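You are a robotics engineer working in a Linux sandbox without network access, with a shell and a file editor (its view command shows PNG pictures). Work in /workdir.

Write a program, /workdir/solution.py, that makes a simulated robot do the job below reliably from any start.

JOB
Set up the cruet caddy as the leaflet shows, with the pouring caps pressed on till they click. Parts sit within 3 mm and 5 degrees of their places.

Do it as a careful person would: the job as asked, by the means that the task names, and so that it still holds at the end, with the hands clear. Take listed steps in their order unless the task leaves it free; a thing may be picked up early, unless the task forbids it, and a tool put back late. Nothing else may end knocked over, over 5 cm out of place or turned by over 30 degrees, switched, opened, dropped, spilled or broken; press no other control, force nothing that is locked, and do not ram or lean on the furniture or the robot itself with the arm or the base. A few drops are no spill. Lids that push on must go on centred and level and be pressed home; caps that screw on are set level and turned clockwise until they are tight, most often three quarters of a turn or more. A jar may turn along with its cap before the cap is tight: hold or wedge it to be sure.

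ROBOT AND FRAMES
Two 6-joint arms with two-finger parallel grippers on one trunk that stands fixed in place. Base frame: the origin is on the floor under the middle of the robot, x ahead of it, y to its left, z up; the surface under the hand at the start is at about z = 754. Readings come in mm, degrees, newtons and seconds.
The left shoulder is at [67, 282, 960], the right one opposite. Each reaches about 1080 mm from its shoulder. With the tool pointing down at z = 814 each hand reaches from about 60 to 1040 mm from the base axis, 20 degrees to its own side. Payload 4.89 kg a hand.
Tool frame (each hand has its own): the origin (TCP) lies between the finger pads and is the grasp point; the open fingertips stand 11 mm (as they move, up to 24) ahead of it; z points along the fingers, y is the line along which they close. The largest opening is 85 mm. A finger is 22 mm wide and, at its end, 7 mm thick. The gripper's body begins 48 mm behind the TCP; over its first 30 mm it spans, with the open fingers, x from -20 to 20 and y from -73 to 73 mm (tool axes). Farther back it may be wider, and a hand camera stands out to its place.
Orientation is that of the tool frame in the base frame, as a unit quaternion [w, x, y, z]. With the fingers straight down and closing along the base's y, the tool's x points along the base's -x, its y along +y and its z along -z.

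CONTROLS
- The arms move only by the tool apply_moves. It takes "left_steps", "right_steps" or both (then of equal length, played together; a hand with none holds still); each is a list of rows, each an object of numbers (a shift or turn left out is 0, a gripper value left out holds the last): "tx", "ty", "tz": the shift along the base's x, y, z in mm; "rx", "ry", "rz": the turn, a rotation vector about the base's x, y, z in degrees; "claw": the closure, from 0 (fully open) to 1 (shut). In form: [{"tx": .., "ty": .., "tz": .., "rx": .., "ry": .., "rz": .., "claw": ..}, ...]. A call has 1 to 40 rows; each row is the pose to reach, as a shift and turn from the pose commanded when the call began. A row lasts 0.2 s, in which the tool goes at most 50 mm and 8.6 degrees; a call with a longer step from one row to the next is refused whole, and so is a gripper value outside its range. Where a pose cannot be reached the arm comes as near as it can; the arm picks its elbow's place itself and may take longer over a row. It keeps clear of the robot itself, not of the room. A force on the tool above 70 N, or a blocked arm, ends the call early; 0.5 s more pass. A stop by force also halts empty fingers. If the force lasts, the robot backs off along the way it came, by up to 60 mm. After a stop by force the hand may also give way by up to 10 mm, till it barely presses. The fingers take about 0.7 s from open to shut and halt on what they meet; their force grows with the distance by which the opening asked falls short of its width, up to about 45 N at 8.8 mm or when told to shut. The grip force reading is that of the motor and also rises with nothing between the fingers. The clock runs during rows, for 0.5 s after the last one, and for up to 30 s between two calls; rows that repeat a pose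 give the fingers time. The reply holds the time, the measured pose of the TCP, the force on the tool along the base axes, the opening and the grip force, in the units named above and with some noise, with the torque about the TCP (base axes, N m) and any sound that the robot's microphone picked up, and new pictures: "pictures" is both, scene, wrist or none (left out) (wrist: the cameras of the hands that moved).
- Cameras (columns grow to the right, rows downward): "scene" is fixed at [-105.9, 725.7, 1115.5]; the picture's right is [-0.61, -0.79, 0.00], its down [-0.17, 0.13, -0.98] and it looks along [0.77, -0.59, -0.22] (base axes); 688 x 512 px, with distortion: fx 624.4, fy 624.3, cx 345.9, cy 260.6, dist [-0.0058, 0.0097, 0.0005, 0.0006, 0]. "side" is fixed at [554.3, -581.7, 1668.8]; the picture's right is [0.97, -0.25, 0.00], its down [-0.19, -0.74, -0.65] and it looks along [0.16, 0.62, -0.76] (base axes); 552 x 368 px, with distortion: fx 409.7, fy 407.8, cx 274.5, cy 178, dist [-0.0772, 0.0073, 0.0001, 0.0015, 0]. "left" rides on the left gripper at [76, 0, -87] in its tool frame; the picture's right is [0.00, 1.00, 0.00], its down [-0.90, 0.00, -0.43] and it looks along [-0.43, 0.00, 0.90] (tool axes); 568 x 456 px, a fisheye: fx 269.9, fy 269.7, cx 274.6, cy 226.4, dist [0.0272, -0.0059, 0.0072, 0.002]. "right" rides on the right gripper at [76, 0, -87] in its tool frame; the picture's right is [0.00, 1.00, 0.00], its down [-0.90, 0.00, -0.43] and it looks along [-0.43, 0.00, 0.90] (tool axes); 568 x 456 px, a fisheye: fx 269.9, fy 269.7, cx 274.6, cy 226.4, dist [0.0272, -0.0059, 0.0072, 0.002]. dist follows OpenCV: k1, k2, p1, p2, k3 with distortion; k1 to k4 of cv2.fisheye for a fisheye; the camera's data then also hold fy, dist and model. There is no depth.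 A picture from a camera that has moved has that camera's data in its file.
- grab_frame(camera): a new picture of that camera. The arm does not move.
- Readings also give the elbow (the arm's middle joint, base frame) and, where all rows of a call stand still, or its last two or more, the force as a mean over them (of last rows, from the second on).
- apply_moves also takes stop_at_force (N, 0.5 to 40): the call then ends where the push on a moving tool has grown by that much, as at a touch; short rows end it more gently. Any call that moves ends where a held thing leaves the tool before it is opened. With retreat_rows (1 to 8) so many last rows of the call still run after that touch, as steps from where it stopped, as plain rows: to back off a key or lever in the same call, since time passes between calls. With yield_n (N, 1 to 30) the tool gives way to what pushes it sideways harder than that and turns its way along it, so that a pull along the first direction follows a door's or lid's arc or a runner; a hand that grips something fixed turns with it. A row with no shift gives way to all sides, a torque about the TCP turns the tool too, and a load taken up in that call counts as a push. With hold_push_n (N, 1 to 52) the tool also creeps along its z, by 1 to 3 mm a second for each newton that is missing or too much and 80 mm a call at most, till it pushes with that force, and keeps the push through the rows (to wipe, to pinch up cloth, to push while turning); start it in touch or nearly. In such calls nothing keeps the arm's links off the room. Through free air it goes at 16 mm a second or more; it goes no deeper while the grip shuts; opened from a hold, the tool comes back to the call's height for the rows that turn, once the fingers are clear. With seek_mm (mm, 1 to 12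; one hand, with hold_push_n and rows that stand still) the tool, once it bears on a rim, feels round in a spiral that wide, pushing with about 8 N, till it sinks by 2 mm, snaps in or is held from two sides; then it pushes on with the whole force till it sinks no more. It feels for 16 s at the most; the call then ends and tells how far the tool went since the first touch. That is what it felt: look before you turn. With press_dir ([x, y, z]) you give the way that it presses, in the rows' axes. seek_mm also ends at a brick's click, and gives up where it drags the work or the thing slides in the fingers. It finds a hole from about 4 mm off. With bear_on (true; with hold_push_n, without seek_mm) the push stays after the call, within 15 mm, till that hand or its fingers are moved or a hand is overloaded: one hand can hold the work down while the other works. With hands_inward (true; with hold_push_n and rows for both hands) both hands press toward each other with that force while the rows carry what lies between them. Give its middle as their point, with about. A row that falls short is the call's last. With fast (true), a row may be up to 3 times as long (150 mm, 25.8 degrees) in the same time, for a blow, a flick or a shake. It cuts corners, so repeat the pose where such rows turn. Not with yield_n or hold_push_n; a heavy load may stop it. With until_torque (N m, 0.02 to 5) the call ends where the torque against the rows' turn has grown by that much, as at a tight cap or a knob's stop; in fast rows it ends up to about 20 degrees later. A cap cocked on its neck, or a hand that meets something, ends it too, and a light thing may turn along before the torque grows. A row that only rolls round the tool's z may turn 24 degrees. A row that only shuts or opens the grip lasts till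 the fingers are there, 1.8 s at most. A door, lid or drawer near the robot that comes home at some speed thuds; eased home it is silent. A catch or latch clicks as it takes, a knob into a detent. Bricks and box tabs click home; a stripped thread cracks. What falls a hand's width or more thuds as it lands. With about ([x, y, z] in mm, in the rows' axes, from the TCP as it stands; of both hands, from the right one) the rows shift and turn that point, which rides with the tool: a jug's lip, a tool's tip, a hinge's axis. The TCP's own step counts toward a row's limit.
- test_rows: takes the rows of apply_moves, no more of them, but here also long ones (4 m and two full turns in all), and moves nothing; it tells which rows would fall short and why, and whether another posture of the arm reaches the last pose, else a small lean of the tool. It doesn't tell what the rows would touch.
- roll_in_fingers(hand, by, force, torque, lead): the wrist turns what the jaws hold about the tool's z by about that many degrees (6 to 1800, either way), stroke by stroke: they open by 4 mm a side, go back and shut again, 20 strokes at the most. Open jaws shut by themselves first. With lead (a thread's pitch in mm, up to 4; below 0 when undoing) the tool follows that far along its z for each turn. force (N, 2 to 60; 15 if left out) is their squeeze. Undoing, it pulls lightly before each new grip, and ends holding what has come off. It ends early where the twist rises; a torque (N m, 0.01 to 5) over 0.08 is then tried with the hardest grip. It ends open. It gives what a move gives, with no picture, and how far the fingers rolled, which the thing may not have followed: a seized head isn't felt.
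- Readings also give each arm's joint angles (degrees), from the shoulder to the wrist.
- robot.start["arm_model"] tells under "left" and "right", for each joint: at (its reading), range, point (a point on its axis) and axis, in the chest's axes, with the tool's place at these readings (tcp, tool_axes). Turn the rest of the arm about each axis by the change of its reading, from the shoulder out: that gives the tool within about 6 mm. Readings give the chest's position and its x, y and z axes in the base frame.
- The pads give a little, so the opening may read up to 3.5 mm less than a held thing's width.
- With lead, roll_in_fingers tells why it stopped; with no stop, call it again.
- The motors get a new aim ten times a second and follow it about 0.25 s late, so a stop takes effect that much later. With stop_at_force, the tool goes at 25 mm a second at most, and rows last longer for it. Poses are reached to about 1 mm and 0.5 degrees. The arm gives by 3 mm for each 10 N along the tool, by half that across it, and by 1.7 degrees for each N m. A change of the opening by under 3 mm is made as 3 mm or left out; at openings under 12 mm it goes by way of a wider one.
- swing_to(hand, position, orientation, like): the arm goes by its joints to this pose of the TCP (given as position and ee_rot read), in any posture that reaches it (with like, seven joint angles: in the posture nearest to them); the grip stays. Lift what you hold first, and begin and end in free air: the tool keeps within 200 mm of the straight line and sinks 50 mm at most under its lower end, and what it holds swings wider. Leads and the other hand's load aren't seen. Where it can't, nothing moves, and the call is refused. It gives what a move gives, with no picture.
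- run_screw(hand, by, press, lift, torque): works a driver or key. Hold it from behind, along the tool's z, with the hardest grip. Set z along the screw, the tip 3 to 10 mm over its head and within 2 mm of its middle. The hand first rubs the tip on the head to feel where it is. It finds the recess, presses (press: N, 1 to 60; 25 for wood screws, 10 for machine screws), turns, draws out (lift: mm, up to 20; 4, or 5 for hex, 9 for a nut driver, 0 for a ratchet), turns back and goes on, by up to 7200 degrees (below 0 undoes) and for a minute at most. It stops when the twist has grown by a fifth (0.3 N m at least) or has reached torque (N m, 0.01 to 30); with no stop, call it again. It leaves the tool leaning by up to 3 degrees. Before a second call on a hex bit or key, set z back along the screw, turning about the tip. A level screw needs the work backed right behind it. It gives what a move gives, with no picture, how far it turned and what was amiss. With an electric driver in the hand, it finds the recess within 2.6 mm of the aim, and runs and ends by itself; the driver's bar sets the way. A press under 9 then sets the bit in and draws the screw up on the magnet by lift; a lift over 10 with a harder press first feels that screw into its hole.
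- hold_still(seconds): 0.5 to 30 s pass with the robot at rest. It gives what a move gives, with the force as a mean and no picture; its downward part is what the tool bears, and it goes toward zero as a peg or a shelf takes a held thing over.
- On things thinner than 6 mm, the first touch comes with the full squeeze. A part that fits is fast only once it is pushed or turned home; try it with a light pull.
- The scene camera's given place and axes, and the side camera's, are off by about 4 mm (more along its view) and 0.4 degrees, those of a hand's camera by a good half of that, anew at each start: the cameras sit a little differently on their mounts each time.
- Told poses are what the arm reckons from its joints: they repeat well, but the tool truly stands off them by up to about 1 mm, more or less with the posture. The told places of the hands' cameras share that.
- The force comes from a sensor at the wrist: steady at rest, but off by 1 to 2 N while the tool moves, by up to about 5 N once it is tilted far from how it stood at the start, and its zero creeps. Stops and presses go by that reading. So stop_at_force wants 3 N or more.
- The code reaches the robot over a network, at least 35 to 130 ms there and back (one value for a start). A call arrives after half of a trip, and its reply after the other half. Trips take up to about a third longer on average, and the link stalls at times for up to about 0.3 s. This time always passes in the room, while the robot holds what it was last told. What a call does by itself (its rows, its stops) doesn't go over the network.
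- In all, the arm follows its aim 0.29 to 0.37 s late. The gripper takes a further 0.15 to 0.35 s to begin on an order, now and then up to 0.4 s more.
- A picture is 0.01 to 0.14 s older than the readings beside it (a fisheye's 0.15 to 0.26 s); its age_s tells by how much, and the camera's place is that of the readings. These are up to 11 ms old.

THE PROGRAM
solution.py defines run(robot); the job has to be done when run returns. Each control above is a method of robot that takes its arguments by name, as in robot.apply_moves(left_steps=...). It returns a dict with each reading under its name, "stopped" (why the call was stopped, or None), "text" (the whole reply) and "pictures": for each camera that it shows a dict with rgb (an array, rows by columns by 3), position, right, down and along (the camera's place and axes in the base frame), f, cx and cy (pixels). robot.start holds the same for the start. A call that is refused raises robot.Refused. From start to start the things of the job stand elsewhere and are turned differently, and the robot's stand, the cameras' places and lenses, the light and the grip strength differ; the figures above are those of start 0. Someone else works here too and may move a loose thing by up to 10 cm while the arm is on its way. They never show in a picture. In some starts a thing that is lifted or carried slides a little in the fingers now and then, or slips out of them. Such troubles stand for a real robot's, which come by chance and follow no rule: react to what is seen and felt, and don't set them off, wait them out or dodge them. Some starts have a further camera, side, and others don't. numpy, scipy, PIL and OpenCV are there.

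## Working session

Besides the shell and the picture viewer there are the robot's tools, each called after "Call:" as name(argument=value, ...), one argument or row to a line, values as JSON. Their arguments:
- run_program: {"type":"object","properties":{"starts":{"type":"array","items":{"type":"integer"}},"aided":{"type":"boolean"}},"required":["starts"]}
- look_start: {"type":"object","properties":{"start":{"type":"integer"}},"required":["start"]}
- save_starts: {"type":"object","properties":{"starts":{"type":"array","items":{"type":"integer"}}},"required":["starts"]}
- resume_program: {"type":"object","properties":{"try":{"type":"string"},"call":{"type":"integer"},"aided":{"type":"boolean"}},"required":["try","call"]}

Start 0 reads:
time: 0.0
left_position: [634.1, 315.9, 1094.1]
left_ee_rot: [0.0, 0.0, 1.0, 0.0]
left_contact_force: [0.0, 0.0, 0.0]
left_wrist_torque: [0.0, 0.0, 0.0]
left_grip_width: 85.1
left_gripper_force: 0.0
left_joint angles: [-3.0, 10.5, 0.0, 85.5, 96.1, 90.0, -3.0]
left_elbow: [138.0, 417.1, 1378.1]
right_position: [519.8, -209.8, 1112.8]
right_ee_rot: [-0.001, 0.0, 1.0, 0.0]
right_contact_force: [0.0, 0.0, 0.0]
right_wrist_torque: [0.0, 0.0, 0.0]
right_grip_width: 85.1
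right_gripper_force: 0.0
right_joint angles: [9.2, -0.4, 0.0, 94.8, 94.4, 90.0, 9.2]
right_elbow: [55.9, -414.0, 1385.0]
chest position: [0.0, -0.0, 960.2]
chest axes: [[1.0, -0.0004, 0.0], [0.0004, 1.0, 0.0], [0.0, 0.0, 1.0]]
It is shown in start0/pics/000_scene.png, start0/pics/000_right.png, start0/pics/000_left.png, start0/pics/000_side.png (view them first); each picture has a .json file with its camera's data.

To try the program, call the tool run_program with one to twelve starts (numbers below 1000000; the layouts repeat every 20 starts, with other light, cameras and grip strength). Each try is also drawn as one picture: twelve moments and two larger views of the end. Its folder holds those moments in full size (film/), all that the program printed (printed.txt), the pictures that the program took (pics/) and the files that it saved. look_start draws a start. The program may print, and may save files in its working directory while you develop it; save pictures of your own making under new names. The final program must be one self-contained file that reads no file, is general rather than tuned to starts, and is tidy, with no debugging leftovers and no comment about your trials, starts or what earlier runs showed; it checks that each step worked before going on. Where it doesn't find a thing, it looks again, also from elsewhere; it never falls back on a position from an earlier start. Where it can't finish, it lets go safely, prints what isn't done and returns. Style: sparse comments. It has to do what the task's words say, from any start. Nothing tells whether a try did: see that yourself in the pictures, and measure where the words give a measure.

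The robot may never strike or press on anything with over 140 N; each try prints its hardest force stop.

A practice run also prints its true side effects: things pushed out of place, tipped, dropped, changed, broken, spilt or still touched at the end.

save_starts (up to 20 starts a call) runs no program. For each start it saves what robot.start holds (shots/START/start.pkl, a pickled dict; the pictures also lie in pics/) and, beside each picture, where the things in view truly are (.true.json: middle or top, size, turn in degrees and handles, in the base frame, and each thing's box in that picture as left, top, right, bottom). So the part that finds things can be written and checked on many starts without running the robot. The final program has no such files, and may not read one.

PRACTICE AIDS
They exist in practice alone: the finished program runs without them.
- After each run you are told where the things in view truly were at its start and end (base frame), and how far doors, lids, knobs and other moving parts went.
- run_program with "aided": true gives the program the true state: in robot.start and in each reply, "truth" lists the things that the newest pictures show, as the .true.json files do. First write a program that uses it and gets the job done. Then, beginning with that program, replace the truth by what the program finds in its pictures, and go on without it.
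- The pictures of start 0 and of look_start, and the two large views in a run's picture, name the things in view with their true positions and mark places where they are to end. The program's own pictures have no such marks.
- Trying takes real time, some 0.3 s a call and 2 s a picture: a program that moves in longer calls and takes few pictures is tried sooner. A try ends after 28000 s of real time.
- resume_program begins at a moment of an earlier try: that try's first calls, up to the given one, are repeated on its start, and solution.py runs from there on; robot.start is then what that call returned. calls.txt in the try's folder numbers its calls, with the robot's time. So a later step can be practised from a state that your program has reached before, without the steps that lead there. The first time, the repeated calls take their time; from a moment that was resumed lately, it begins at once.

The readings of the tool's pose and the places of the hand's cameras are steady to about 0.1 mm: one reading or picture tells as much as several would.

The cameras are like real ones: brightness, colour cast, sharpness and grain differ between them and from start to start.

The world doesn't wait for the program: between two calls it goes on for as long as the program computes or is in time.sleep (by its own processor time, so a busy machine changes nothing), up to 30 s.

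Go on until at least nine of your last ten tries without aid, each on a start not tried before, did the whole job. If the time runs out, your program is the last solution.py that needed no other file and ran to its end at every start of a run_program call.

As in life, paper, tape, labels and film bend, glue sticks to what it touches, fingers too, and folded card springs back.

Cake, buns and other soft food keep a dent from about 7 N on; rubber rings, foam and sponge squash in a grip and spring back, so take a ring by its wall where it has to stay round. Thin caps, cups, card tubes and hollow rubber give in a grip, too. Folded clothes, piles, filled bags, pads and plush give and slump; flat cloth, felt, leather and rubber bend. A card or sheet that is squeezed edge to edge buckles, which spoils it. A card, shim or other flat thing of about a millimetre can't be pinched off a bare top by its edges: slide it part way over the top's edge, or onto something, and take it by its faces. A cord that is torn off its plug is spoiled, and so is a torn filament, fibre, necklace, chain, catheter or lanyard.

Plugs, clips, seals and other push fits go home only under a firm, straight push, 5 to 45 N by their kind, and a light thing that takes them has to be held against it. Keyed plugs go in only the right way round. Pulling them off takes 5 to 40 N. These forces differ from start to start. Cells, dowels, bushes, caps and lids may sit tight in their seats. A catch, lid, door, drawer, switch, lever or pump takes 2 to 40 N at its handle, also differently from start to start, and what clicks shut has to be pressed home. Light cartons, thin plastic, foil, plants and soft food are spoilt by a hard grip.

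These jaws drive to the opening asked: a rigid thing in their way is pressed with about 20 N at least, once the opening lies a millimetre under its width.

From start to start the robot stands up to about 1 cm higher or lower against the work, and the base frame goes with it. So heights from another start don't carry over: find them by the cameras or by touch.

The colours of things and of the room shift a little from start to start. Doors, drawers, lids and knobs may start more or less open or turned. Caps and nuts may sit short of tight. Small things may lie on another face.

```bash
cd /workdir; ls -laR . | head -50; cat start0/pics/*.json; nproc; free -g
```

```text
.:
total 16
drwxr-xr-x  4 agent agent 4096 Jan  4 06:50 .
drwxr-xr-x 22 root  root  4096 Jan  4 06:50 ..
drwxr-xr-x  2 agent agent 4096 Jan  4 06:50 pics
drwxr-xr-x  3 agent agent 4096 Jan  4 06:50 start0

./pics:
total 8
drwxr-xr-x 2 agent agent 4096 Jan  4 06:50 .
drwxr-xr-x 4 agent agent 4096 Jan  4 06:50 ..

./start0:
total 12
drwxr-xr-x 3 agent agent 4096 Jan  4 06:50 .
drwxr-xr-x 4 agent agent 4096 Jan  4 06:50 ..
drwxr-xr-x 2 agent agent 4096 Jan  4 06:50 pics

./start0/pics:
total 1376
drwxr-xr-x 2 agent agent   4096 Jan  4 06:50 .
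drwxr-xr-x 3 agent agent   4096 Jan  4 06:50 ..
-rw-r--r-- 1 agent agent    269 Jan  1  1970 000_left.json
-rw-r--r-- 1 agent agent 335765 Jan  1  1970 000_left.png
-rw-r--r-- 1 agent agent    268 Jan  1  1970 000_right.json
-rw-r--r-- 1 agent agent 305478 Jan  1  1970 000_right.png
-rw-r--r-- 1 agent agent    275 Jan  1  1970 000_scene.json
-rw-r--r-- 1 agent agent 425852 Jan  1  1970 000_scene.png
-rw-r--r-- 1 agent agent    275 Jan  1  1970 000_side.json
-rw-r--r-- 1 agent agent 313310 Jan  1  1970 000_side.png
{"position": [558.8, 316.9, 1181.9], "right": [0.0003, 1.0, -0.0015], "down": [0.9025, 0.0004, 0.4309], "along": [0.4309, -0.0016, -0.9025], "f": 269.9, "cx": 274.6, "cy": 226.4, "fy": 269.7, "dist": [0.0272, -0.0059, 0.0072, 0.002], "model": "fisheye", "age_s": 0.199}{"position": [443.4, -210.0, 1199.4], "right": [0.0005, 1.0, -0.0016], "down": [0.903, 0.0003, 0.4296], "along": [0.4296, -0.0017, -0.903], "f": 269.9, "cx": 274.6, "cy": 226.4, "fy": 269.7, "dist": [0.0272, -0.0059, 0.0072, 0.002], "model": "fisheye", "age_s": 0.241}{"position": [-105.9, 725.7, 1115.5], "right": [-0.6091, -0.7931, 0.0], "down": [-0.171, 0.1313, -0.9765], "along": [0.7745, -0.5947, -0.2156], "f": 624.4, "cx": 345.9, "cy": 260.6, "fy": 624.3, "dist": [-0.0058, 0.0097, 0.0005, 0.0006, 0], "model": "radial", "age_s": 0.081}{"position": [554.3, -581.7, 1668.8], "right": [0.9683, -0.2498, 0.0], "down": [-0.1909, -0.7399, -0.6451], "along": [0.1611, 0.6246, -0.7641], "f": 409.7, "cx": 274.5, "cy": 178.0, "fy": 407.8, "dist": [-0.0772, 0.0073, 0.0001, 0.0015, 0], "model": "radial", "age_s": 0.087}2
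               total        used        free      shared  buff/cache   available
Mem:               3           0           3           0           0           3
Swap:              0           0           0
```

View /workdir/start0/pics/000_scene.png

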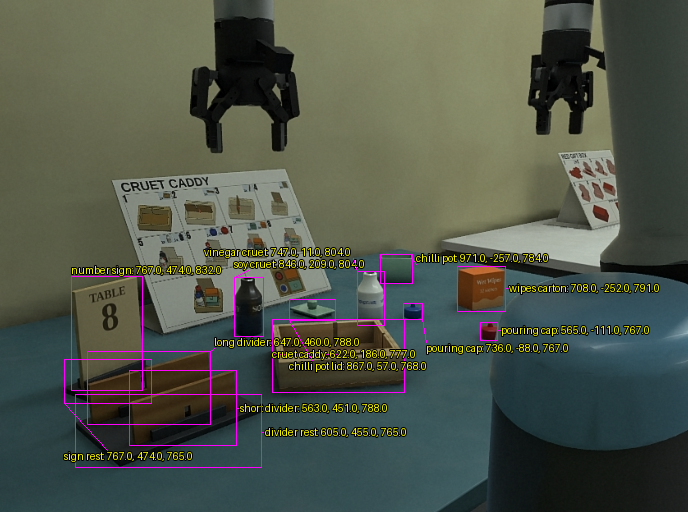

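View /workdir/start0/pics/000_right.png

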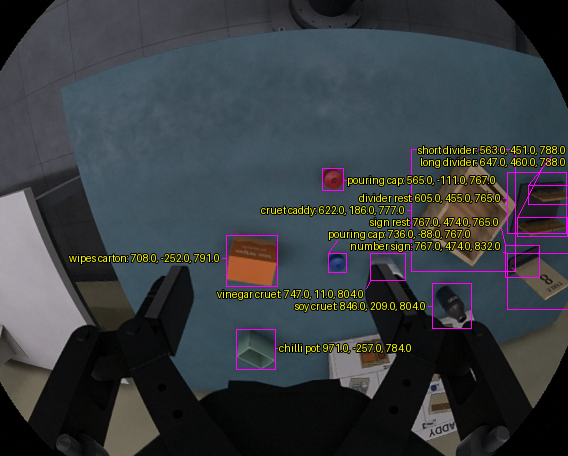

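View /workdir/start0/pics/000_left.png

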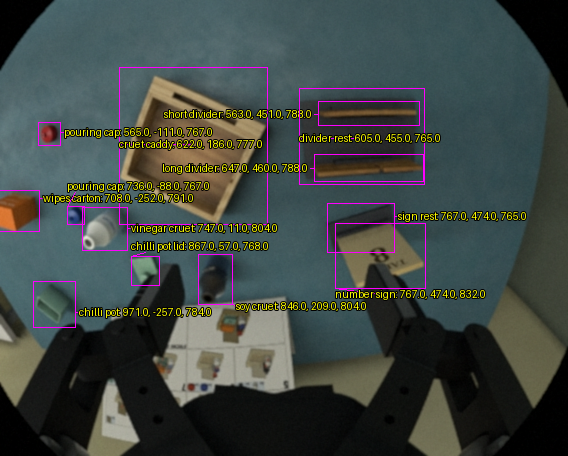

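View /workdir/start0/pics/000_side.png

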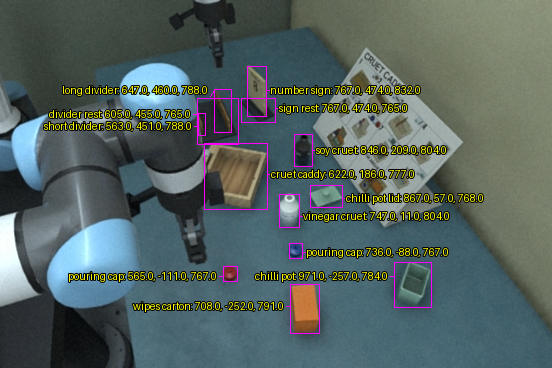

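Call:
save_starts(
  starts=[0,1,2,3,4,5,6,7,8,9,10,11,12,13,14,15,16,17,18,19],
)

```text
shots/0: start.pkl, pics/000_scene.true.json, pics/000_right.true.json, pics/000_left.true.json, pics/000_side.true.json
shots/1: start.pkl, pics/000_scene.true.json, pics/000_right.true.json, pics/000_left.true.json, pics/000_side.true.json
shots/2: start.pkl, pics/000_scene.true.json, pics/000_right.true.json, pics/000_left.true.json, pics/000_side.true.json
shots/3: start.pkl, pics/000_scene.true.json, pics/000_right.true.json, pics/000_left.true.json, pics/000_side.true.json
shots/4: start.pkl, pics/000_scene.true.json, pics/000_right.true.json, pics/000_left.true.json, pics/000_side.true.json
shots/5: start.pkl, pics/000_scene.true.json, pics/000_right.true.json, pics/000_left.true.json, pics/000_side.true.json
shots/6: start.pkl, pics/000_scene.true.json, pics/000_right.true.json, pics/000_left.true.json, pics/000_side.true.json
shots/7: start.pkl, pics/000_scene.true.json, pics/000_right.true.json, pics/000_left.true.json, pics/000_side.true.json
shots/8: start.pkl, pics/000_scene.true.json, pics/000_right.true.json, pics/000_left.true.json, pics/000_side.true.json
shots/9: start.pkl, pics/000_scene.true.json, pics/000_right.true.json, pics/000_left.true.json, pics/000_side.true.json
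shots/10: start.pkl, pics/000_scene.true.json, pics/000_right.true.json, pics/000_left.true.json, pics/000_side.true.json
shots/11: start.pkl, pics/000_scene.true.json, pics/000_right.true.json, pics/000_left.true.json, pics/000_side.true.json
shots/12: start.pkl, pics/000_scene.true.json, pics/000_right.true.json, pics/000_left.true.json, pics/000_side.true.json
shots/13: start.pkl, pics/000_scene.true.json, pics/000_right.true.json, pics/000_left.true.json, pics/000_side.true.json
shots/14: start.pkl, pics/000_scene.true.json, pics/000_right.true.json, pics/000_left.true.json, pics/000_side.true.json
shots/15: start.pkl, pics/000_scene.true.json, pics/000_right.true.json, pics/000_left.true.json, pics/000_side.true.json
shots/16: start.pkl, pics/000_scene.true.json, pics/000_right.true.json, pics/000_left.true.json, pics/000_side.true.json
shots/17: start.pkl, pics/000_scene.true.json, pics/000_right.true.json, pics/000_left.true.json, pics/000_side.true.json
shots/18: start.pkl, pics/000_scene.true.json, pics/000_right.true.json, pics/000_left.true.json, pics/000_side.true.json
shots/19: start.pkl, pics/000_scene.true.json, pics/000_right.true.json, pics/000_left.true.json, pics/000_side.true.json
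```

```bash
cd /workdir; ls -R shots | head -40; cat shots/0/pics/*scene.true.json; python3 -c "import cv2,scipy,numpy,sys;print(cv2.__version__,scipy.__version__,numpy.__version__,sys.version)"; pip list 2>/dev/null
```

```text
shots:
0
1
10
11
12
13
14
15
16
17
18
19
2
3
4
5
6
7
8
9

shots/0:
pics
start.pkl

shots/0/pics:
000_left.json
000_left.png
000_left.true.json
000_right.json
000_right.png
000_right.true.json
000_scene.json
000_scene.png
000_scene.true.json
000_side.json
000_side.png
000_side.true.json

{"time_s": 0.0, "things": [{"name": "cruet caddy", "centre": [622.0, 186.0, 777.0], "size": [178.0, 169.0, 46.0], "yaw": 62.0, "tilt": 0, "foot_top_z": [754.0, 800.0], "box": [272, 319, 404, 392]}, {"name": "long divider", "centre": [647.0, 460.0, 788.0], "size": [165.0, 6.0, 52.0], "yaw": -84.0, "tilt": 0, "foot_top_z": [762.0, 814.0], "box": [87, 351, 210, 424]}, {"name": "short divider", "centre": [563.0, 451.0, 788.0], "size": [137.0, 6.0, 52.0], "yaw": -84.0, "tilt": 0, "foot_top_z": [762.0, 814.0], "box": [129, 370, 236, 445]}, {"name": "number sign", "centre": [767.0, 474.0, 832.0], "size": [100.0, 8.0, 140.0], "yaw": -71.0, "tilt": 0, "foot_top_z": [762.0, 902.0], "box": [71, 276, 142, 390]}, {"name": "soy cruet", "centre": [846.0, 209.0, 804.0], "size": [49.0, 49.0, 100.0], "yaw": -68.0, "tilt": 0, "foot_top_z": [754.0, 854.0], "box": [234, 277, 263, 336]}, {"name": "vinegar cruet", "centre": [747.0, 11.0, 804.0], "size": [49.0, 49.0, 100.0], "yaw": -30.0, "tilt": 0, "foot_top_z": [754.0, 854.0], "box": [357, 271, 384, 325]}, {"name": "chilli pot", "centre": [971.0, -257.0, 784.0], "size": [78.0, 52.0, 60.0], "yaw": 49.0, "tilt": 0, "foot_top_z": [754.0, 814.0], "box": [380, 254, 412, 283]}, {"name": "chilli pot lid", "centre": [867.0, 57.0, 768.0], "size":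 [78.0, 52.0, 29.0], "yaw": 9.0, "tilt": 0, "foot_top_z": [754.0, 783.0], "box": [289, 299, 335, 320]}, {"name": "wipes carton", "centre": [708.0, -252.0, 791.0], "size": [80.0, 50.0, 75.0], "yaw": -101.0, "tilt": 0, "foot_top_z": [754.0, 829.0], "box": [457, 266, 505, 311]}, {"name": "pouring cap", "centre": [565.0, -111.0, 767.0], "size": [35.0, 35.0, 26.0], "yaw": -179.0, "tilt": 0, "foot_top_z": [754.0, 780.0], "box": [480, 322, 497, 340]}, {"name": "pouring cap", "centre": [736.0, -88.0, 767.0], "size": [35.0, 35.0, 26.0], "yaw": -58.0, "tilt": 0, "foot_top_z": [754.0, 780.0], "box": [403, 303, 422, 319]}, {"name": "divider rest", "centre": [605.0, 455.0, 765.0], "size": [190.0, 125.0, 22.0], "yaw": -84.0, "tilt": 0, "foot_top_z": [754.0, 776.0], "box": [75, 394, 261, 467]}, {"name": "sign rest", "centre": [767.0, 474.0, 765.0], "size": [120.0, 60.0, 22.0], "yaw": -71.0, "tilt": 0, "foot_top_z": [754.0, 776.0], "box": [64, 359, 151, 403]}]}4.12.0 1.16.1 2.3.5 3.13.15 (main, Aug  5 2026, 12:25:43) [GCC 15.3.0]
```

```bash
cd /workdir; python3 -c "
import pickle,json,glob
s=pickle.load(open('shots/0/start.pkl','rb'))
for k,v in s.items():
    if k=='pictures':
        for c,p in v.items(): print(c,{a:(b if a!='rgb' else b.shape) for a,b in p.items()})
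    else: print(k,v)
for i in range(20):
    s=pickle.load(open(f'shots/{i}/start.pkl','rb'))
    T={}
    for f in glob.glob(f'shots/{i}/pics/*.true.json'):
        for t in json.load(open(f))['things']:
            T[(t['name'],tuple(t['centre']))]=t
    print('---',i,s['left_position'],s['right_position'],s['left_ee_rot'],s['chest position'] if 'chest position' in s else '', {c:p['rgb'].shape[:2] for c,p in s['pictures'].items()})
    for k in sorted(T): t=T[k]; print('   ',t['name'],t['centre'],t['size'],t['yaw'],t['tilt'],t['foot_top_z'],{a:b for a,b in t.items() if a not in ('name','centre','size','yaw','tilt','foot_top_z','box')} or '')
" > /tmp/o.txt; head -c 14000 /tmp/o.txt
```

```text
stopped None
text time: 0.0
left_position: [634.1, 315.9, 1094.1]
left_ee_rot: [0.0, 0.0, 1.0, 0.0]
left_contact_force: [0.0, 0.0, 0.0]
left_wrist_torque: [0.0, 0.0, 0.0]
left_grip_width: 85.1
left_gripper_force: 0.0
left_joint angles: [-3.0, 10.5, 0.0, 85.5, 96.1, 90.0, -3.0]
left_elbow: [138.0, 417.1, 1378.1]
right_position: [519.8, -209.8, 1112.8]
right_ee_rot: [-0.001, 0.0, 1.0, 0.0]
right_contact_force: [0.0, 0.0, 0.0]
right_wrist_torque: [0.0, 0.0, 0.0]
right_grip_width: 85.1
right_gripper_force: 0.0
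right_joint angles: [9.2, -0.4, 0.0, 94.8, 94.4, 90.0, 9.2]
right_elbow: [55.9, -414.0, 1385.0]
chest position: [0.0, -0.0, 960.2]
chest axes: [[1.0, -0.0004, 0.0], [0.0004, 1.0, 0.0], [0.0, 0.0, 1.0]]
time 0.0
left_position [634.1, 315.9, 1094.1]
left_ee_rot [0.0, 0.0, 1.0, 0.0]
left_contact_force [0.0, 0.0, 0.0]
left_wrist_torque [0.0, 0.0, 0.0]
left_grip_width 85.1
left_gripper_force 0.0
left_joint angles [-3.0, 10.5, 0.0, 85.5, 96.1, 90.0, -3.0]
left_elbow [138.0, 417.1, 1378.1]
right_position [519.8, -209.8, 1112.8]
right_ee_rot [-0.001, 0.0, 1.0, 0.0]
right_contact_force [0.0, 0.0, 0.0]
right_wrist_torque [0.0, 0.0, 0.0]
right_grip_width 85.1
right_gripper_force 0.0
right_joint angles [9.2, -0.4, 0.0, 94.8, 94.4, 90.0, 9.2]
right_elbow [55.9, -414.0, 1385.0]
chest position [0.0, -0.0, 960.2]
chest axes [[1.0, -0.0004, 0.0], [0.0004, 1.0, 0.0], [0.0, 0.0, 1.0]]
scene {'position': array([-105.9,  725.7, 1115.5]), 'right': array([-0.6091, -0.7931,  0.    ]), 'down': array([-0.171 ,  0.1313, -0.9765]), 'along': array([ 0.7745, -0.5947, -0.2156]), 'f': 624.4, 'cx': 345.9, 'cy': 260.6, 'fy': 624.3, 'dist': array([-0.0058,  0.0097,  0.0005,  0.0006,  0.    ]), 'model': 'radial', 'age_s': 0.081, 'rgb': (512, 688, 3)}
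right {'position': array([ 443.4, -210. , 1199.4]), 'right': array([ 5.0e-04,  1.0e+00, -1.6e-03]), 'down': array([9.030e-01, 3.000e-04, 4.296e-01]), 'along': array([ 0.4296, -0.0017, -0.903 ]), 'f': 269.9, 'cx': 274.6, 'cy': 226.4, 'fy': 269.7, 'dist': array([ 0.0272, -0.0059,  0.0072,  0.002 ]), 'model': 'fisheye', 'age_s': 0.241, 'rgb': (456, 568, 3)}
left {'position': array([ 558.8,  316.9, 1181.9]), 'right': array([ 3.0e-04,  1.0e+00, -1.5e-03]), 'down': array([9.025e-01, 4.000e-04, 4.309e-01]), 'along': array([ 0.4309, -0.0016, -0.9025]), 'f': 269.9, 'cx': 274.6, 'cy': 226.4, 'fy': 269.7, 'dist': array([ 0.0272, -0.0059,  0.0072,  0.002 ]), 'model': 'fisheye', 'age_s': 0.199, 'rgb': (456, 568, 3)}
side {'position': array([ 554.3, -581.7, 1668.8]), 'right': array([ 0.9683, -0.2498,  0.    ]), 'down': array([-0.1909, -0.7399, -0.6451]), 'along': array([ 0.1611,  0.6246, -0.7641]), 'f': 409.7, 'cx': 274.5, 'cy': 178.0, 'fy': 407.8, 'dist': array([-0.0772,  0.0073,  0.0001,  0.0015,  0.    ]), 'model': 'radial', 'age_s': 0.087, 'rgb': (368, 552, 3)}
arm_model {'left': {'at': [-3.02, 10.55, 0.0, 85.55, 96.11, 90.01, -3.03], 'range': [[-170.0, 170.0], [-95.0, 112.0], [0.0, 0.0], [2.0, 164.0], [-66.0, 273.0], [-170.0, 170.0], [-175.0, 175.0]], 'point': [[60.0, 420.0, 0.0], [67.3, 282.2, 0.0], [67.3, 282.2, 0.0], [138.1, 417.1, 417.8], [527.3, 437.7, 376.2], [534.0, 310.8, 376.2], [633.9, 316.1, 276.2]], 'axis': [[0.0, 0.0, -1.0], [-0.0527, 0.9986, 0.0], [0.0, 0.0, 0.0], [-0.0527, 0.9986, 0.0], [0.0527, -0.9986, 0.0], [0.9986, 0.0527, 0.0003], [-0.0003, -0.0002, 1.0]], 'slides': [False, False, False, False, False, False, False], 'tcp': [633.9, 316.2, 134.2], 'tool_axes': [[-1.0, 0.0001, -0.0003], [0.0001, 1.0, 0.0002], [0.0003, 0.0002, -1.0]]}, 'right': {'at': [9.2, -0.42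, 0.0, 94.83, 94.35, 90.0, 9.21], 'range': [[-170.0, 170.0], [-95.0, 112.0], [0.0, 0.0], [2.0, 164.0], [-66.0, 273.0], [-170.0, 170.0], [-175.0, 175.0]], 'point': [[60.0, -420.0, 0.0], [37.9, -283.8, 0.0], [37.9, -283.8, 0.0], [55.8, -413.6, 425.0], [441.6, -351.1, 394.9], [421.3, -225.7, 394.9], [519.9, -209.8, 294.8]], 'axis': [[0.0, 0.0, 1.0], [-0.1599, 0.9871, 0.0], [0.0, 0.0, 0.0], [-0.1599, 0.9871, 0.0], [0.1599, -0.9871, 0.0], [-0.9871, -0.1599, 0.0009], [-0.0009, -0.0002, -1.0]], 'slides': [False, False, False, False, False, False, False], 'tcp': [519.8, -209.8, 152.7], 'tool_axes': [[-1.0, 0.0001, 0.0009], [0.0001, 1.0, -0.0002], [-0.0009, -0.0002, -1.0]]}}
--- 0 [634.1, 315.9, 1094.1] [519.8, -209.8, 1112.8] [0.0, 0.0, 1.0, 0.0] [0.0, -0.0, 960.2] {'scene': (512, 688), 'right': (456, 568), 'left': (456, 568), 'side': (368, 552)}
    chilli pot [971.0, -257.0, 784.0] [78.0, 52.0, 60.0] 49.0 0 [754.0, 814.0] 
    chilli pot lid [867.0, 57.0, 768.0] [78.0, 52.0, 29.0] 9.0 0 [754.0, 783.0] 
    cruet caddy [622.0, 186.0, 777.0] [178.0, 169.0, 46.0] 62.0 0 [754.0, 800.0] 
    divider rest [605.0, 455.0, 765.0] [190.0, 125.0, 22.0] -84.0 0 [754.0, 776.0] 
    long divider [647.0, 460.0, 788.0] [165.0, 6.0, 52.0] -84.0 0 [762.0, 814.0] 
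    number sign [767.0, 474.0, 832.0] [100.0, 8.0, 140.0] -71.0 0 [762.0, 902.0] 
    pouring cap [565.0, -111.0, 767.0] [35.0, 35.0, 26.0] -179.0 0 [754.0, 780.0] 
    pouring cap [736.0, -88.0, 767.0] [35.0, 35.0, 26.0] -58.0 0 [754.0, 780.0] 
    short divider [563.0, 451.0, 788.0] [137.0, 6.0, 52.0] -84.0 0 [762.0, 814.0] 
    sign rest [767.0, 474.0, 765.0] [120.0, 60.0, 22.0] -71.0 0 [754.0, 776.0] 
    soy cruet [846.0, 209.0, 804.0] [49.0, 49.0, 100.0] -68.0 0 [754.0, 854.0] 
    vinegar cruet [747.0, 11.0, 804.0] [49.0, 49.0, 100.0] -30.0 0 [754.0, 854.0] 
    wipes carton [708.0, -252.0, 791.0] [80.0, 50.0, 75.0] -101.0 0 [754.0, 829.0] 
--- 1 [563.2, 255.5, 1043.3] [628.8, -231.4, 1037.1] [0.0, 0.0, 1.0, -0.001] [-0.0, 0.1, 960.1] {'scene': (512, 688), 'right': (456, 568), 'left': (456, 568), 'side': (368, 552)}
    chilli pot [831.0, -2.0, 774.0] [78.0, 52.0, 60.0] -41.0 0 [744.0, 804.0] 
    chilli pot lid [748.0, -392.0, 759.0] [78.0, 52.0, 29.0] -163.0 0 [744.0, 773.0] 
    cruet caddy [618.0, 56.0, 767.0] [178.0, 169.0, 46.0] -115.0 0 [744.0, 790.0] 
    divider rest [699.0, 314.0, 755.0] [190.0, 125.0, 22.0] -115.0 0 [744.0, 766.0] 
    long divider [737.0, 297.0, 778.0] [165.0, 6.0, 52.0] -115.0 0 [752.0, 804.0] 
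    number sign [894.0, 279.0, 822.0] [100.0, 8.0, 140.0] -106.0 0 [752.0, 892.0] 
    pouring cap [600.0, -248.0, 757.0] [35.0, 35.0, 26.0] -121.0 0 [744.0, 770.0] 
    pouring cap [737.0, -236.0, 757.0] [35.0, 35.0, 26.0] -59.0 0 [744.0, 770.0] 
    short divider [661.0, 332.0, 778.0] [137.0, 6.0, 52.0] -115.0 0 [752.0, 804.0] 
    sign rest [894.0, 279.0, 755.0] [120.0, 60.0, 22.0] -106.0 0 [744.0, 766.0] 
    soy cruet [756.0, -121.0, 794.0] [49.0, 49.0, 100.0] -124.0 0 [744.0, 844.0] 
    vinegar cruet [590.0, -149.0, 794.0] [49.0, 49.0, 100.0] -18.0 0 [744.0, 844.0] 
    wipes carton [909.0, -315.0, 782.0] [80.0, 50.0, 75.0] 32.0 0 [744.0, 819.0] 
--- 2 [620.3, 317.5, 1040.1] [512.9, -225.8, 1005.2] [0.0, 0.0, 1.0, 0.0] [0.2, 0.1, 960.1] {'scene': (512, 688), 'right': (456, 568), 'left': (456, 568), 'side': (368, 552)}
    chilli pot [847.0, -2.0, 770.0] [78.0, 52.0, 60.0] -10.0 0 [740.0, 800.0] 
    chilli pot lid [709.0, -348.0, 754.0] [78.0, 52.0, 29.0] 43.0 0 [740.0, 769.0] 
    cruet caddy [619.0, 149.0, 763.0] [178.0, 169.0, 46.0] -3.0 0 [740.0, 786.0] 
    divider rest [609.0, 374.0, 751.0] [190.0, 125.0, 22.0] -111.0 0 [740.0, 762.0] 
    long divider [648.0, 359.0, 774.0] [165.0, 6.0, 52.0] -111.0 0 [748.0, 800.0] 
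    number sign [763.0, 420.0, 818.0] [100.0, 8.0, 140.0] -75.0 0 [748.0, 888.0] 
    pouring cap [618.0, -56.0, 753.0] [35.0, 35.0, 26.0] 157.0 0 [740.0, 766.0] 
    pouring cap [976.0, -189.0, 753.0] [35.0, 35.0, 26.0] 122.0 0 [740.0, 766.0] 
    short divider [570.0, 389.0, 774.0] [137.0, 6.0, 52.0] -111.0 0 [748.0, 800.0] 
    sign rest [763.0, 420.0, 751.0] [120.0, 60.0, 22.0] -75.0 0 [740.0, 762.0] 
    soy cruet [473.0, -238.0, 790.0] [49.0, 49.0, 100.0] -166.0 0 [740.0, 840.0] 
    vinegar cruet [440.0, 55.0, 790.0] [49.0, 49.0, 100.0] 166.0 0 [740.0, 840.0] 
    wipes carton [755.0, -178.0, 777.0] [80.0, 50.0, 75.0] 89.0 0 [740.0, 815.0] 
--- 3 [647.1, 262.1, 1089.9] [500.5, -251.6, 1084.7] [-0.001, 0.0, 1.0, 0.0] [0.1, 0.1, 960.1] {'scene': (512, 688), 'right': (456, 568), 'left': (456, 568), 'side': (368, 552)}
    chilli pot [718.0, -399.0, 773.0] [78.0, 52.0, 60.0] -49.0 0 [743.0, 803.0] 
    chilli pot lid [840.0, -220.0, 758.0] [78.0, 52.0, 29.0] -109.0 0 [743.0, 772.0] 
    cruet caddy [529.0, 5.0, 766.0] [178.0, 169.0, 46.0] -71.0 0 [743.0, 789.0] 
    divider rest [499.0, 292.0, 754.0] [190.0, 125.0, 22.0] -71.0 0 [743.0, 765.0] 
    long divider [539.0, 306.0, 777.0] [165.0, 6.0, 52.0] -71.0 0 [751.0, 803.0] 
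    number sign [720.0, 402.0, 821.0] [100.0, 8.0, 140.0] -89.0 0 [751.0, 891.0] 
    pouring cap [636.0, -307.0, 756.0] [35.0, 35.0, 26.0] -78.0 0 [743.0, 769.0] 
    pouring cap [783.0, 39.0, 756.0] [35.0, 35.0, 26.0] -87.0 0 [743.0, 769.0] 
    short divider [460.0, 279.0, 777.0] [137.0, 6.0, 52.0] -71.0 0 [751.0, 803.0] 
    sign rest [720.0, 402.0, 754.0] [120.0, 60.0, 22.0] -89.0 0 [743.0, 765.0] 
    soy cruet [648.0, -153.0, 793.0] [49.0, 49.0, 100.0] -81.0 0 [743.0, 843.0] 
    vinegar cruet [720.0, -187.0, 793.0] [49.0, 49.0, 100.0] -174.0 0 [743.0, 843.0] 
    wipes carton [809.0, -106.0, 781.0] [80.0, 50.0, 75.0] 171.0 0 [743.0, 818.0] 
--- 4 [664.1, 360.8, 1019.1] [604.7, -254.1, 1058.8] [0.001, -0.001, 1.0, 0.0] [-0.1, 0.1, 960.2] {'scene': (512, 688), 'right': (456, 568), 'left': (456, 568), 'side': (368, 552)}
    chilli pot [860.0, -17.0, 780.0] [78.0, 52.0, 60.0] -179.0 0 [750.0, 810.0] 
    chilli pot lid [818.0, -294.0, 764.0] [78.0, 52.0, 29.0] 79.0 0 [750.0, 779.0] 
    cruet caddy [492.0, 70.0, 773.0] [178.0, 169.0, 46.0] -117.0 0 [750.0, 796.0] 
    divider rest [669.0, 451.0, 761.0] [190.0, 125.0, 22.0] -97.0 0 [750.0, 772.0] 
    long divider [711.0, 446.0, 784.0] [165.0, 6.0, 52.0] -97.0 0 [758.0, 810.0] 
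    number sign [834.0, 295.0, 828.0] [100.0, 8.0, 140.0] -127.0 0 [758.0, 898.0] 
    pouring cap [517.0, -243.0, 763.0] [35.0, 35.0, 26.0] 95.0 0 [750.0, 776.0] 
    pouring cap [655.0, 249.0, 763.0] [35.0, 35.0, 26.0] 114.0 0 [750.0, 776.0] 
    short divider [627.0, 456.0, 784.0] [137.0, 6.0, 52.0] -97.0 0 [758.0, 810.0] 
    sign rest [834.0, 295.0, 761.0] [120.0, 60.0, 22.0] -127.0 0 [750.0, 772.0] 
    soy cruet [790.0, 175.0, 800.0] [49.0, 49.0, 100.0] 91.0 0 [750.0, 850.0] 
    vinegar cruet [792.0, -92.0, 800.0] [49.0, 49.0, 100.0] 95.0 0 [750.0, 850.0] 
    wipes carton [682.0, -239.0, 787.0] [80.0, 50.0, 75.0] 148.0 0 [750.0, 825.0] 
--- 5 [621.6, 266.5, 1077.4] [535.0, -166.7, 1090.4] [0.0, 0.0, 1.0, 0.0] [0.0, 0.1, 959.9] {'scene': (512, 688), 'right': (456, 568), 'left': (456, 568), 'side': (368, 552)}
    chilli pot [844.0, -17.0, 772.0] [78.0, 52.0, 60.0] 63.0 0 [742.0, 802.0] 
    chilli pot lid [667.0, -318.0, 757.0] [78.0, 52.0, 29.0] -153.0 0 [742.0, 771.0] 
    cruet caddy [618.0, 66.0, 765.0] [178.0, 169.0, 46.0] 85.0 0 [742.0, 788.0] 
    divider rest [746.0, 307.0, 753.0] [190.0, 125.0, 22.0] -105.0 0 [742.0, 764.0] 
    long divider [787.0, 296.0, 776.0] [165.0, 6.0, 52.0] -105.0 0 [750.0, 802.0] 
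    number sign [899.0, 246.0, 820.0] [100.0, 8.0, 140.0] -99.0 0 [750.0, 890.0] 
    pouring cap [733.0, -108.0, 755.0] [35.0, 35.0, 26.0] -113.0 0 [742.0, 768.0] 
    pouring cap [1069.0, -248.0, 755.0] [35.0, 35.0, 26.0] 102.0 0 [742.0, 768.0] 
    short divider [706.0, 318.0, 776.0] [137.0, 6.0, 52.0] -105.0 0 [750.0, 802.0] 
    sign rest [899.0, 246.0, 753.0] [120.0, 60.0, 22.0] -99.0 0 [742.0, 764.0] 
    soy cruet [846.0, 123.0, 792.0] [49.0, 49.0, 100.0] 28.0 0 [742.0, 842.0] 
    vinegar cruet [791.0, -187.0, 792.0] [49.0, 49.0, 100.0] -82.0 0 [742.0, 842.0] 
    wipes carton [603.0, -142.0, 780.0] [80.0, 50.0, 75.0] -47.0 0 [742.0, 817.0] 
--- 6 [582.1, 222.2, 1062.7] [643.2, -279.7, 1079.3] [0.0, 0.0, 1.0, 0.0] [-0.1, -0.1, 960.1] {'scene': (512, 688), 'right': (456, 568), 'left': (456, 568), 'side': (368, 552)}
    chilli pot [777.0, -316.0, 775.0] [78.0, 52.0, 60.0] -64.0 0 [745.0, 805.0] 
    chilli pot lid [635.0, -281.0, 760.0] [78.0, 52.0, 29.0] -166.0 0 [745.0, 774.0] 
    cruet caddy [585.0, 10.0, 768.0] [178.0, 169.0, 46.0] -3.0 0 [745.0, 791.0] 
    divider rest [603.0, 318.0, 756.0] [190.0, 125.0, 22.0] -58.0 0 [745.0, 767.0] 
    long divider [639.0, 340.0, 779.0] [165.0, 6.0, 52.0] -58.0 0 [753.0, 805.0] 
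    number sign [799.0, 358.0, 823.0] [100.0, 8.0, 140.0] -57.0 0 [753.0, 893.0] 
    pouring cap [777.0, 32.0, 758.0] [35.0, 35.0, 26.0] 166.0 0 [745.0, 771.0] 
    pouring cap [842.0, -5.0, 758.0] [35.0, 35.0, 26.0] -74.0 0 [745.0, 771.0] 
    short divider [567.0, 296.0, 779.0] [137.0, 6.0, 52.0] -58.0 0 [753.0, 805.0] 
    sign rest [799.0, 358.0, 756.0] [120.0, 60.0, 22.0] -57.0 0 [745.0, 767.0] 
    soy cruet [744.0, -64.0, 795.0] [49.0, 49.0, 100.0] -101.0 0 [745.0, 845.0] 
    vinegar cruet [987.0, -213.0, 795.0] [49.0, 49.0, 100.0] 158.0 0 [745.0, 845.0] 
    wipes carton [624.0, -398.0, 783.0] [80.0, 50.0, 75.0] -127.0 0 [745.0, 820.0] 
--- 7 [560.0, 430.9, 1036.8] [605.8, -194.5, 1091.2] [0.0, 0.0, 1.0, 0.0] [-0.0, 0.1, 959.9] {'scene': (512, 688), 'right': (456, 568), 'left': (456, 568), 'side': (368, 552)}
    chilli pot [640.0, -65.0, 770.0] [78.0, 52.0, 60.0] -70.0 0 [740.0, 800.0] 
    chilli pot lid [927.0, -85.0, 755.0] [78.0, 52.0, 29.0] 106.0 0 [740.0, 769.0] 
    cruet caddy [589.0, 194.0, 763.0] [178.0, 169.0, 46.0] 166.0 0 [740.0, 786.0] 
    divider rest [637.0, 467.0, 751.0] [190.0, 125.0, 22.0] -116.0 0 [740.0, 762.0] 
    long divider [674.0, 448.0, 774.0] [165.0, 6.0, 52.0] -116.0 0 [748.0, 800.0] 
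    number sign [836.0, 380.0, 818.0] [100.0, 8.0, 140.0] -92.0 0 [748.0, 888.0] 
    pouring cap [668.0, 50.0, 753.0] [35.0, 35.0, 26.0] 127.0 0 [740.0, 766.0] 
    pouring cap [792.0, 114.0, 753.0] [35.0, 35.0, 26.0] -128.0 0 [740.0, 766.0] 
    short divider [599.0, 485.0, 774.0] [137.0, 6.0, 52.0] -116.0 0 [748.0, 800.0] 
    sign rest [836.0, 380.0, 751.0] [120.0, 60.0, 22.0] -92.0 0 [740.0, 762.0] 
    soy cruet [875.0, 135.0, 790.0] [49.0, 49
```

```bash
cd /workdir; mkdir -p v; python3 -c "
import cv2,numpy as np
for c in ['scene','side','left','right']:
  for h in range(2):
    ims=[cv2.resize(cv2.imread(f'shots/{i}/pics/000_{c}.png'),(500,380)) for i in range(h*10,h*10+10)]
    ims+= [np.zeros_like(ims[0])]*2
    cv2.imwrite(f'v/m_{c}{h}.jpg',np.vstack([np.hstack(ims[r*4:r*4+4]) for r in range(3)]))
"
```

```text
(no output)
```

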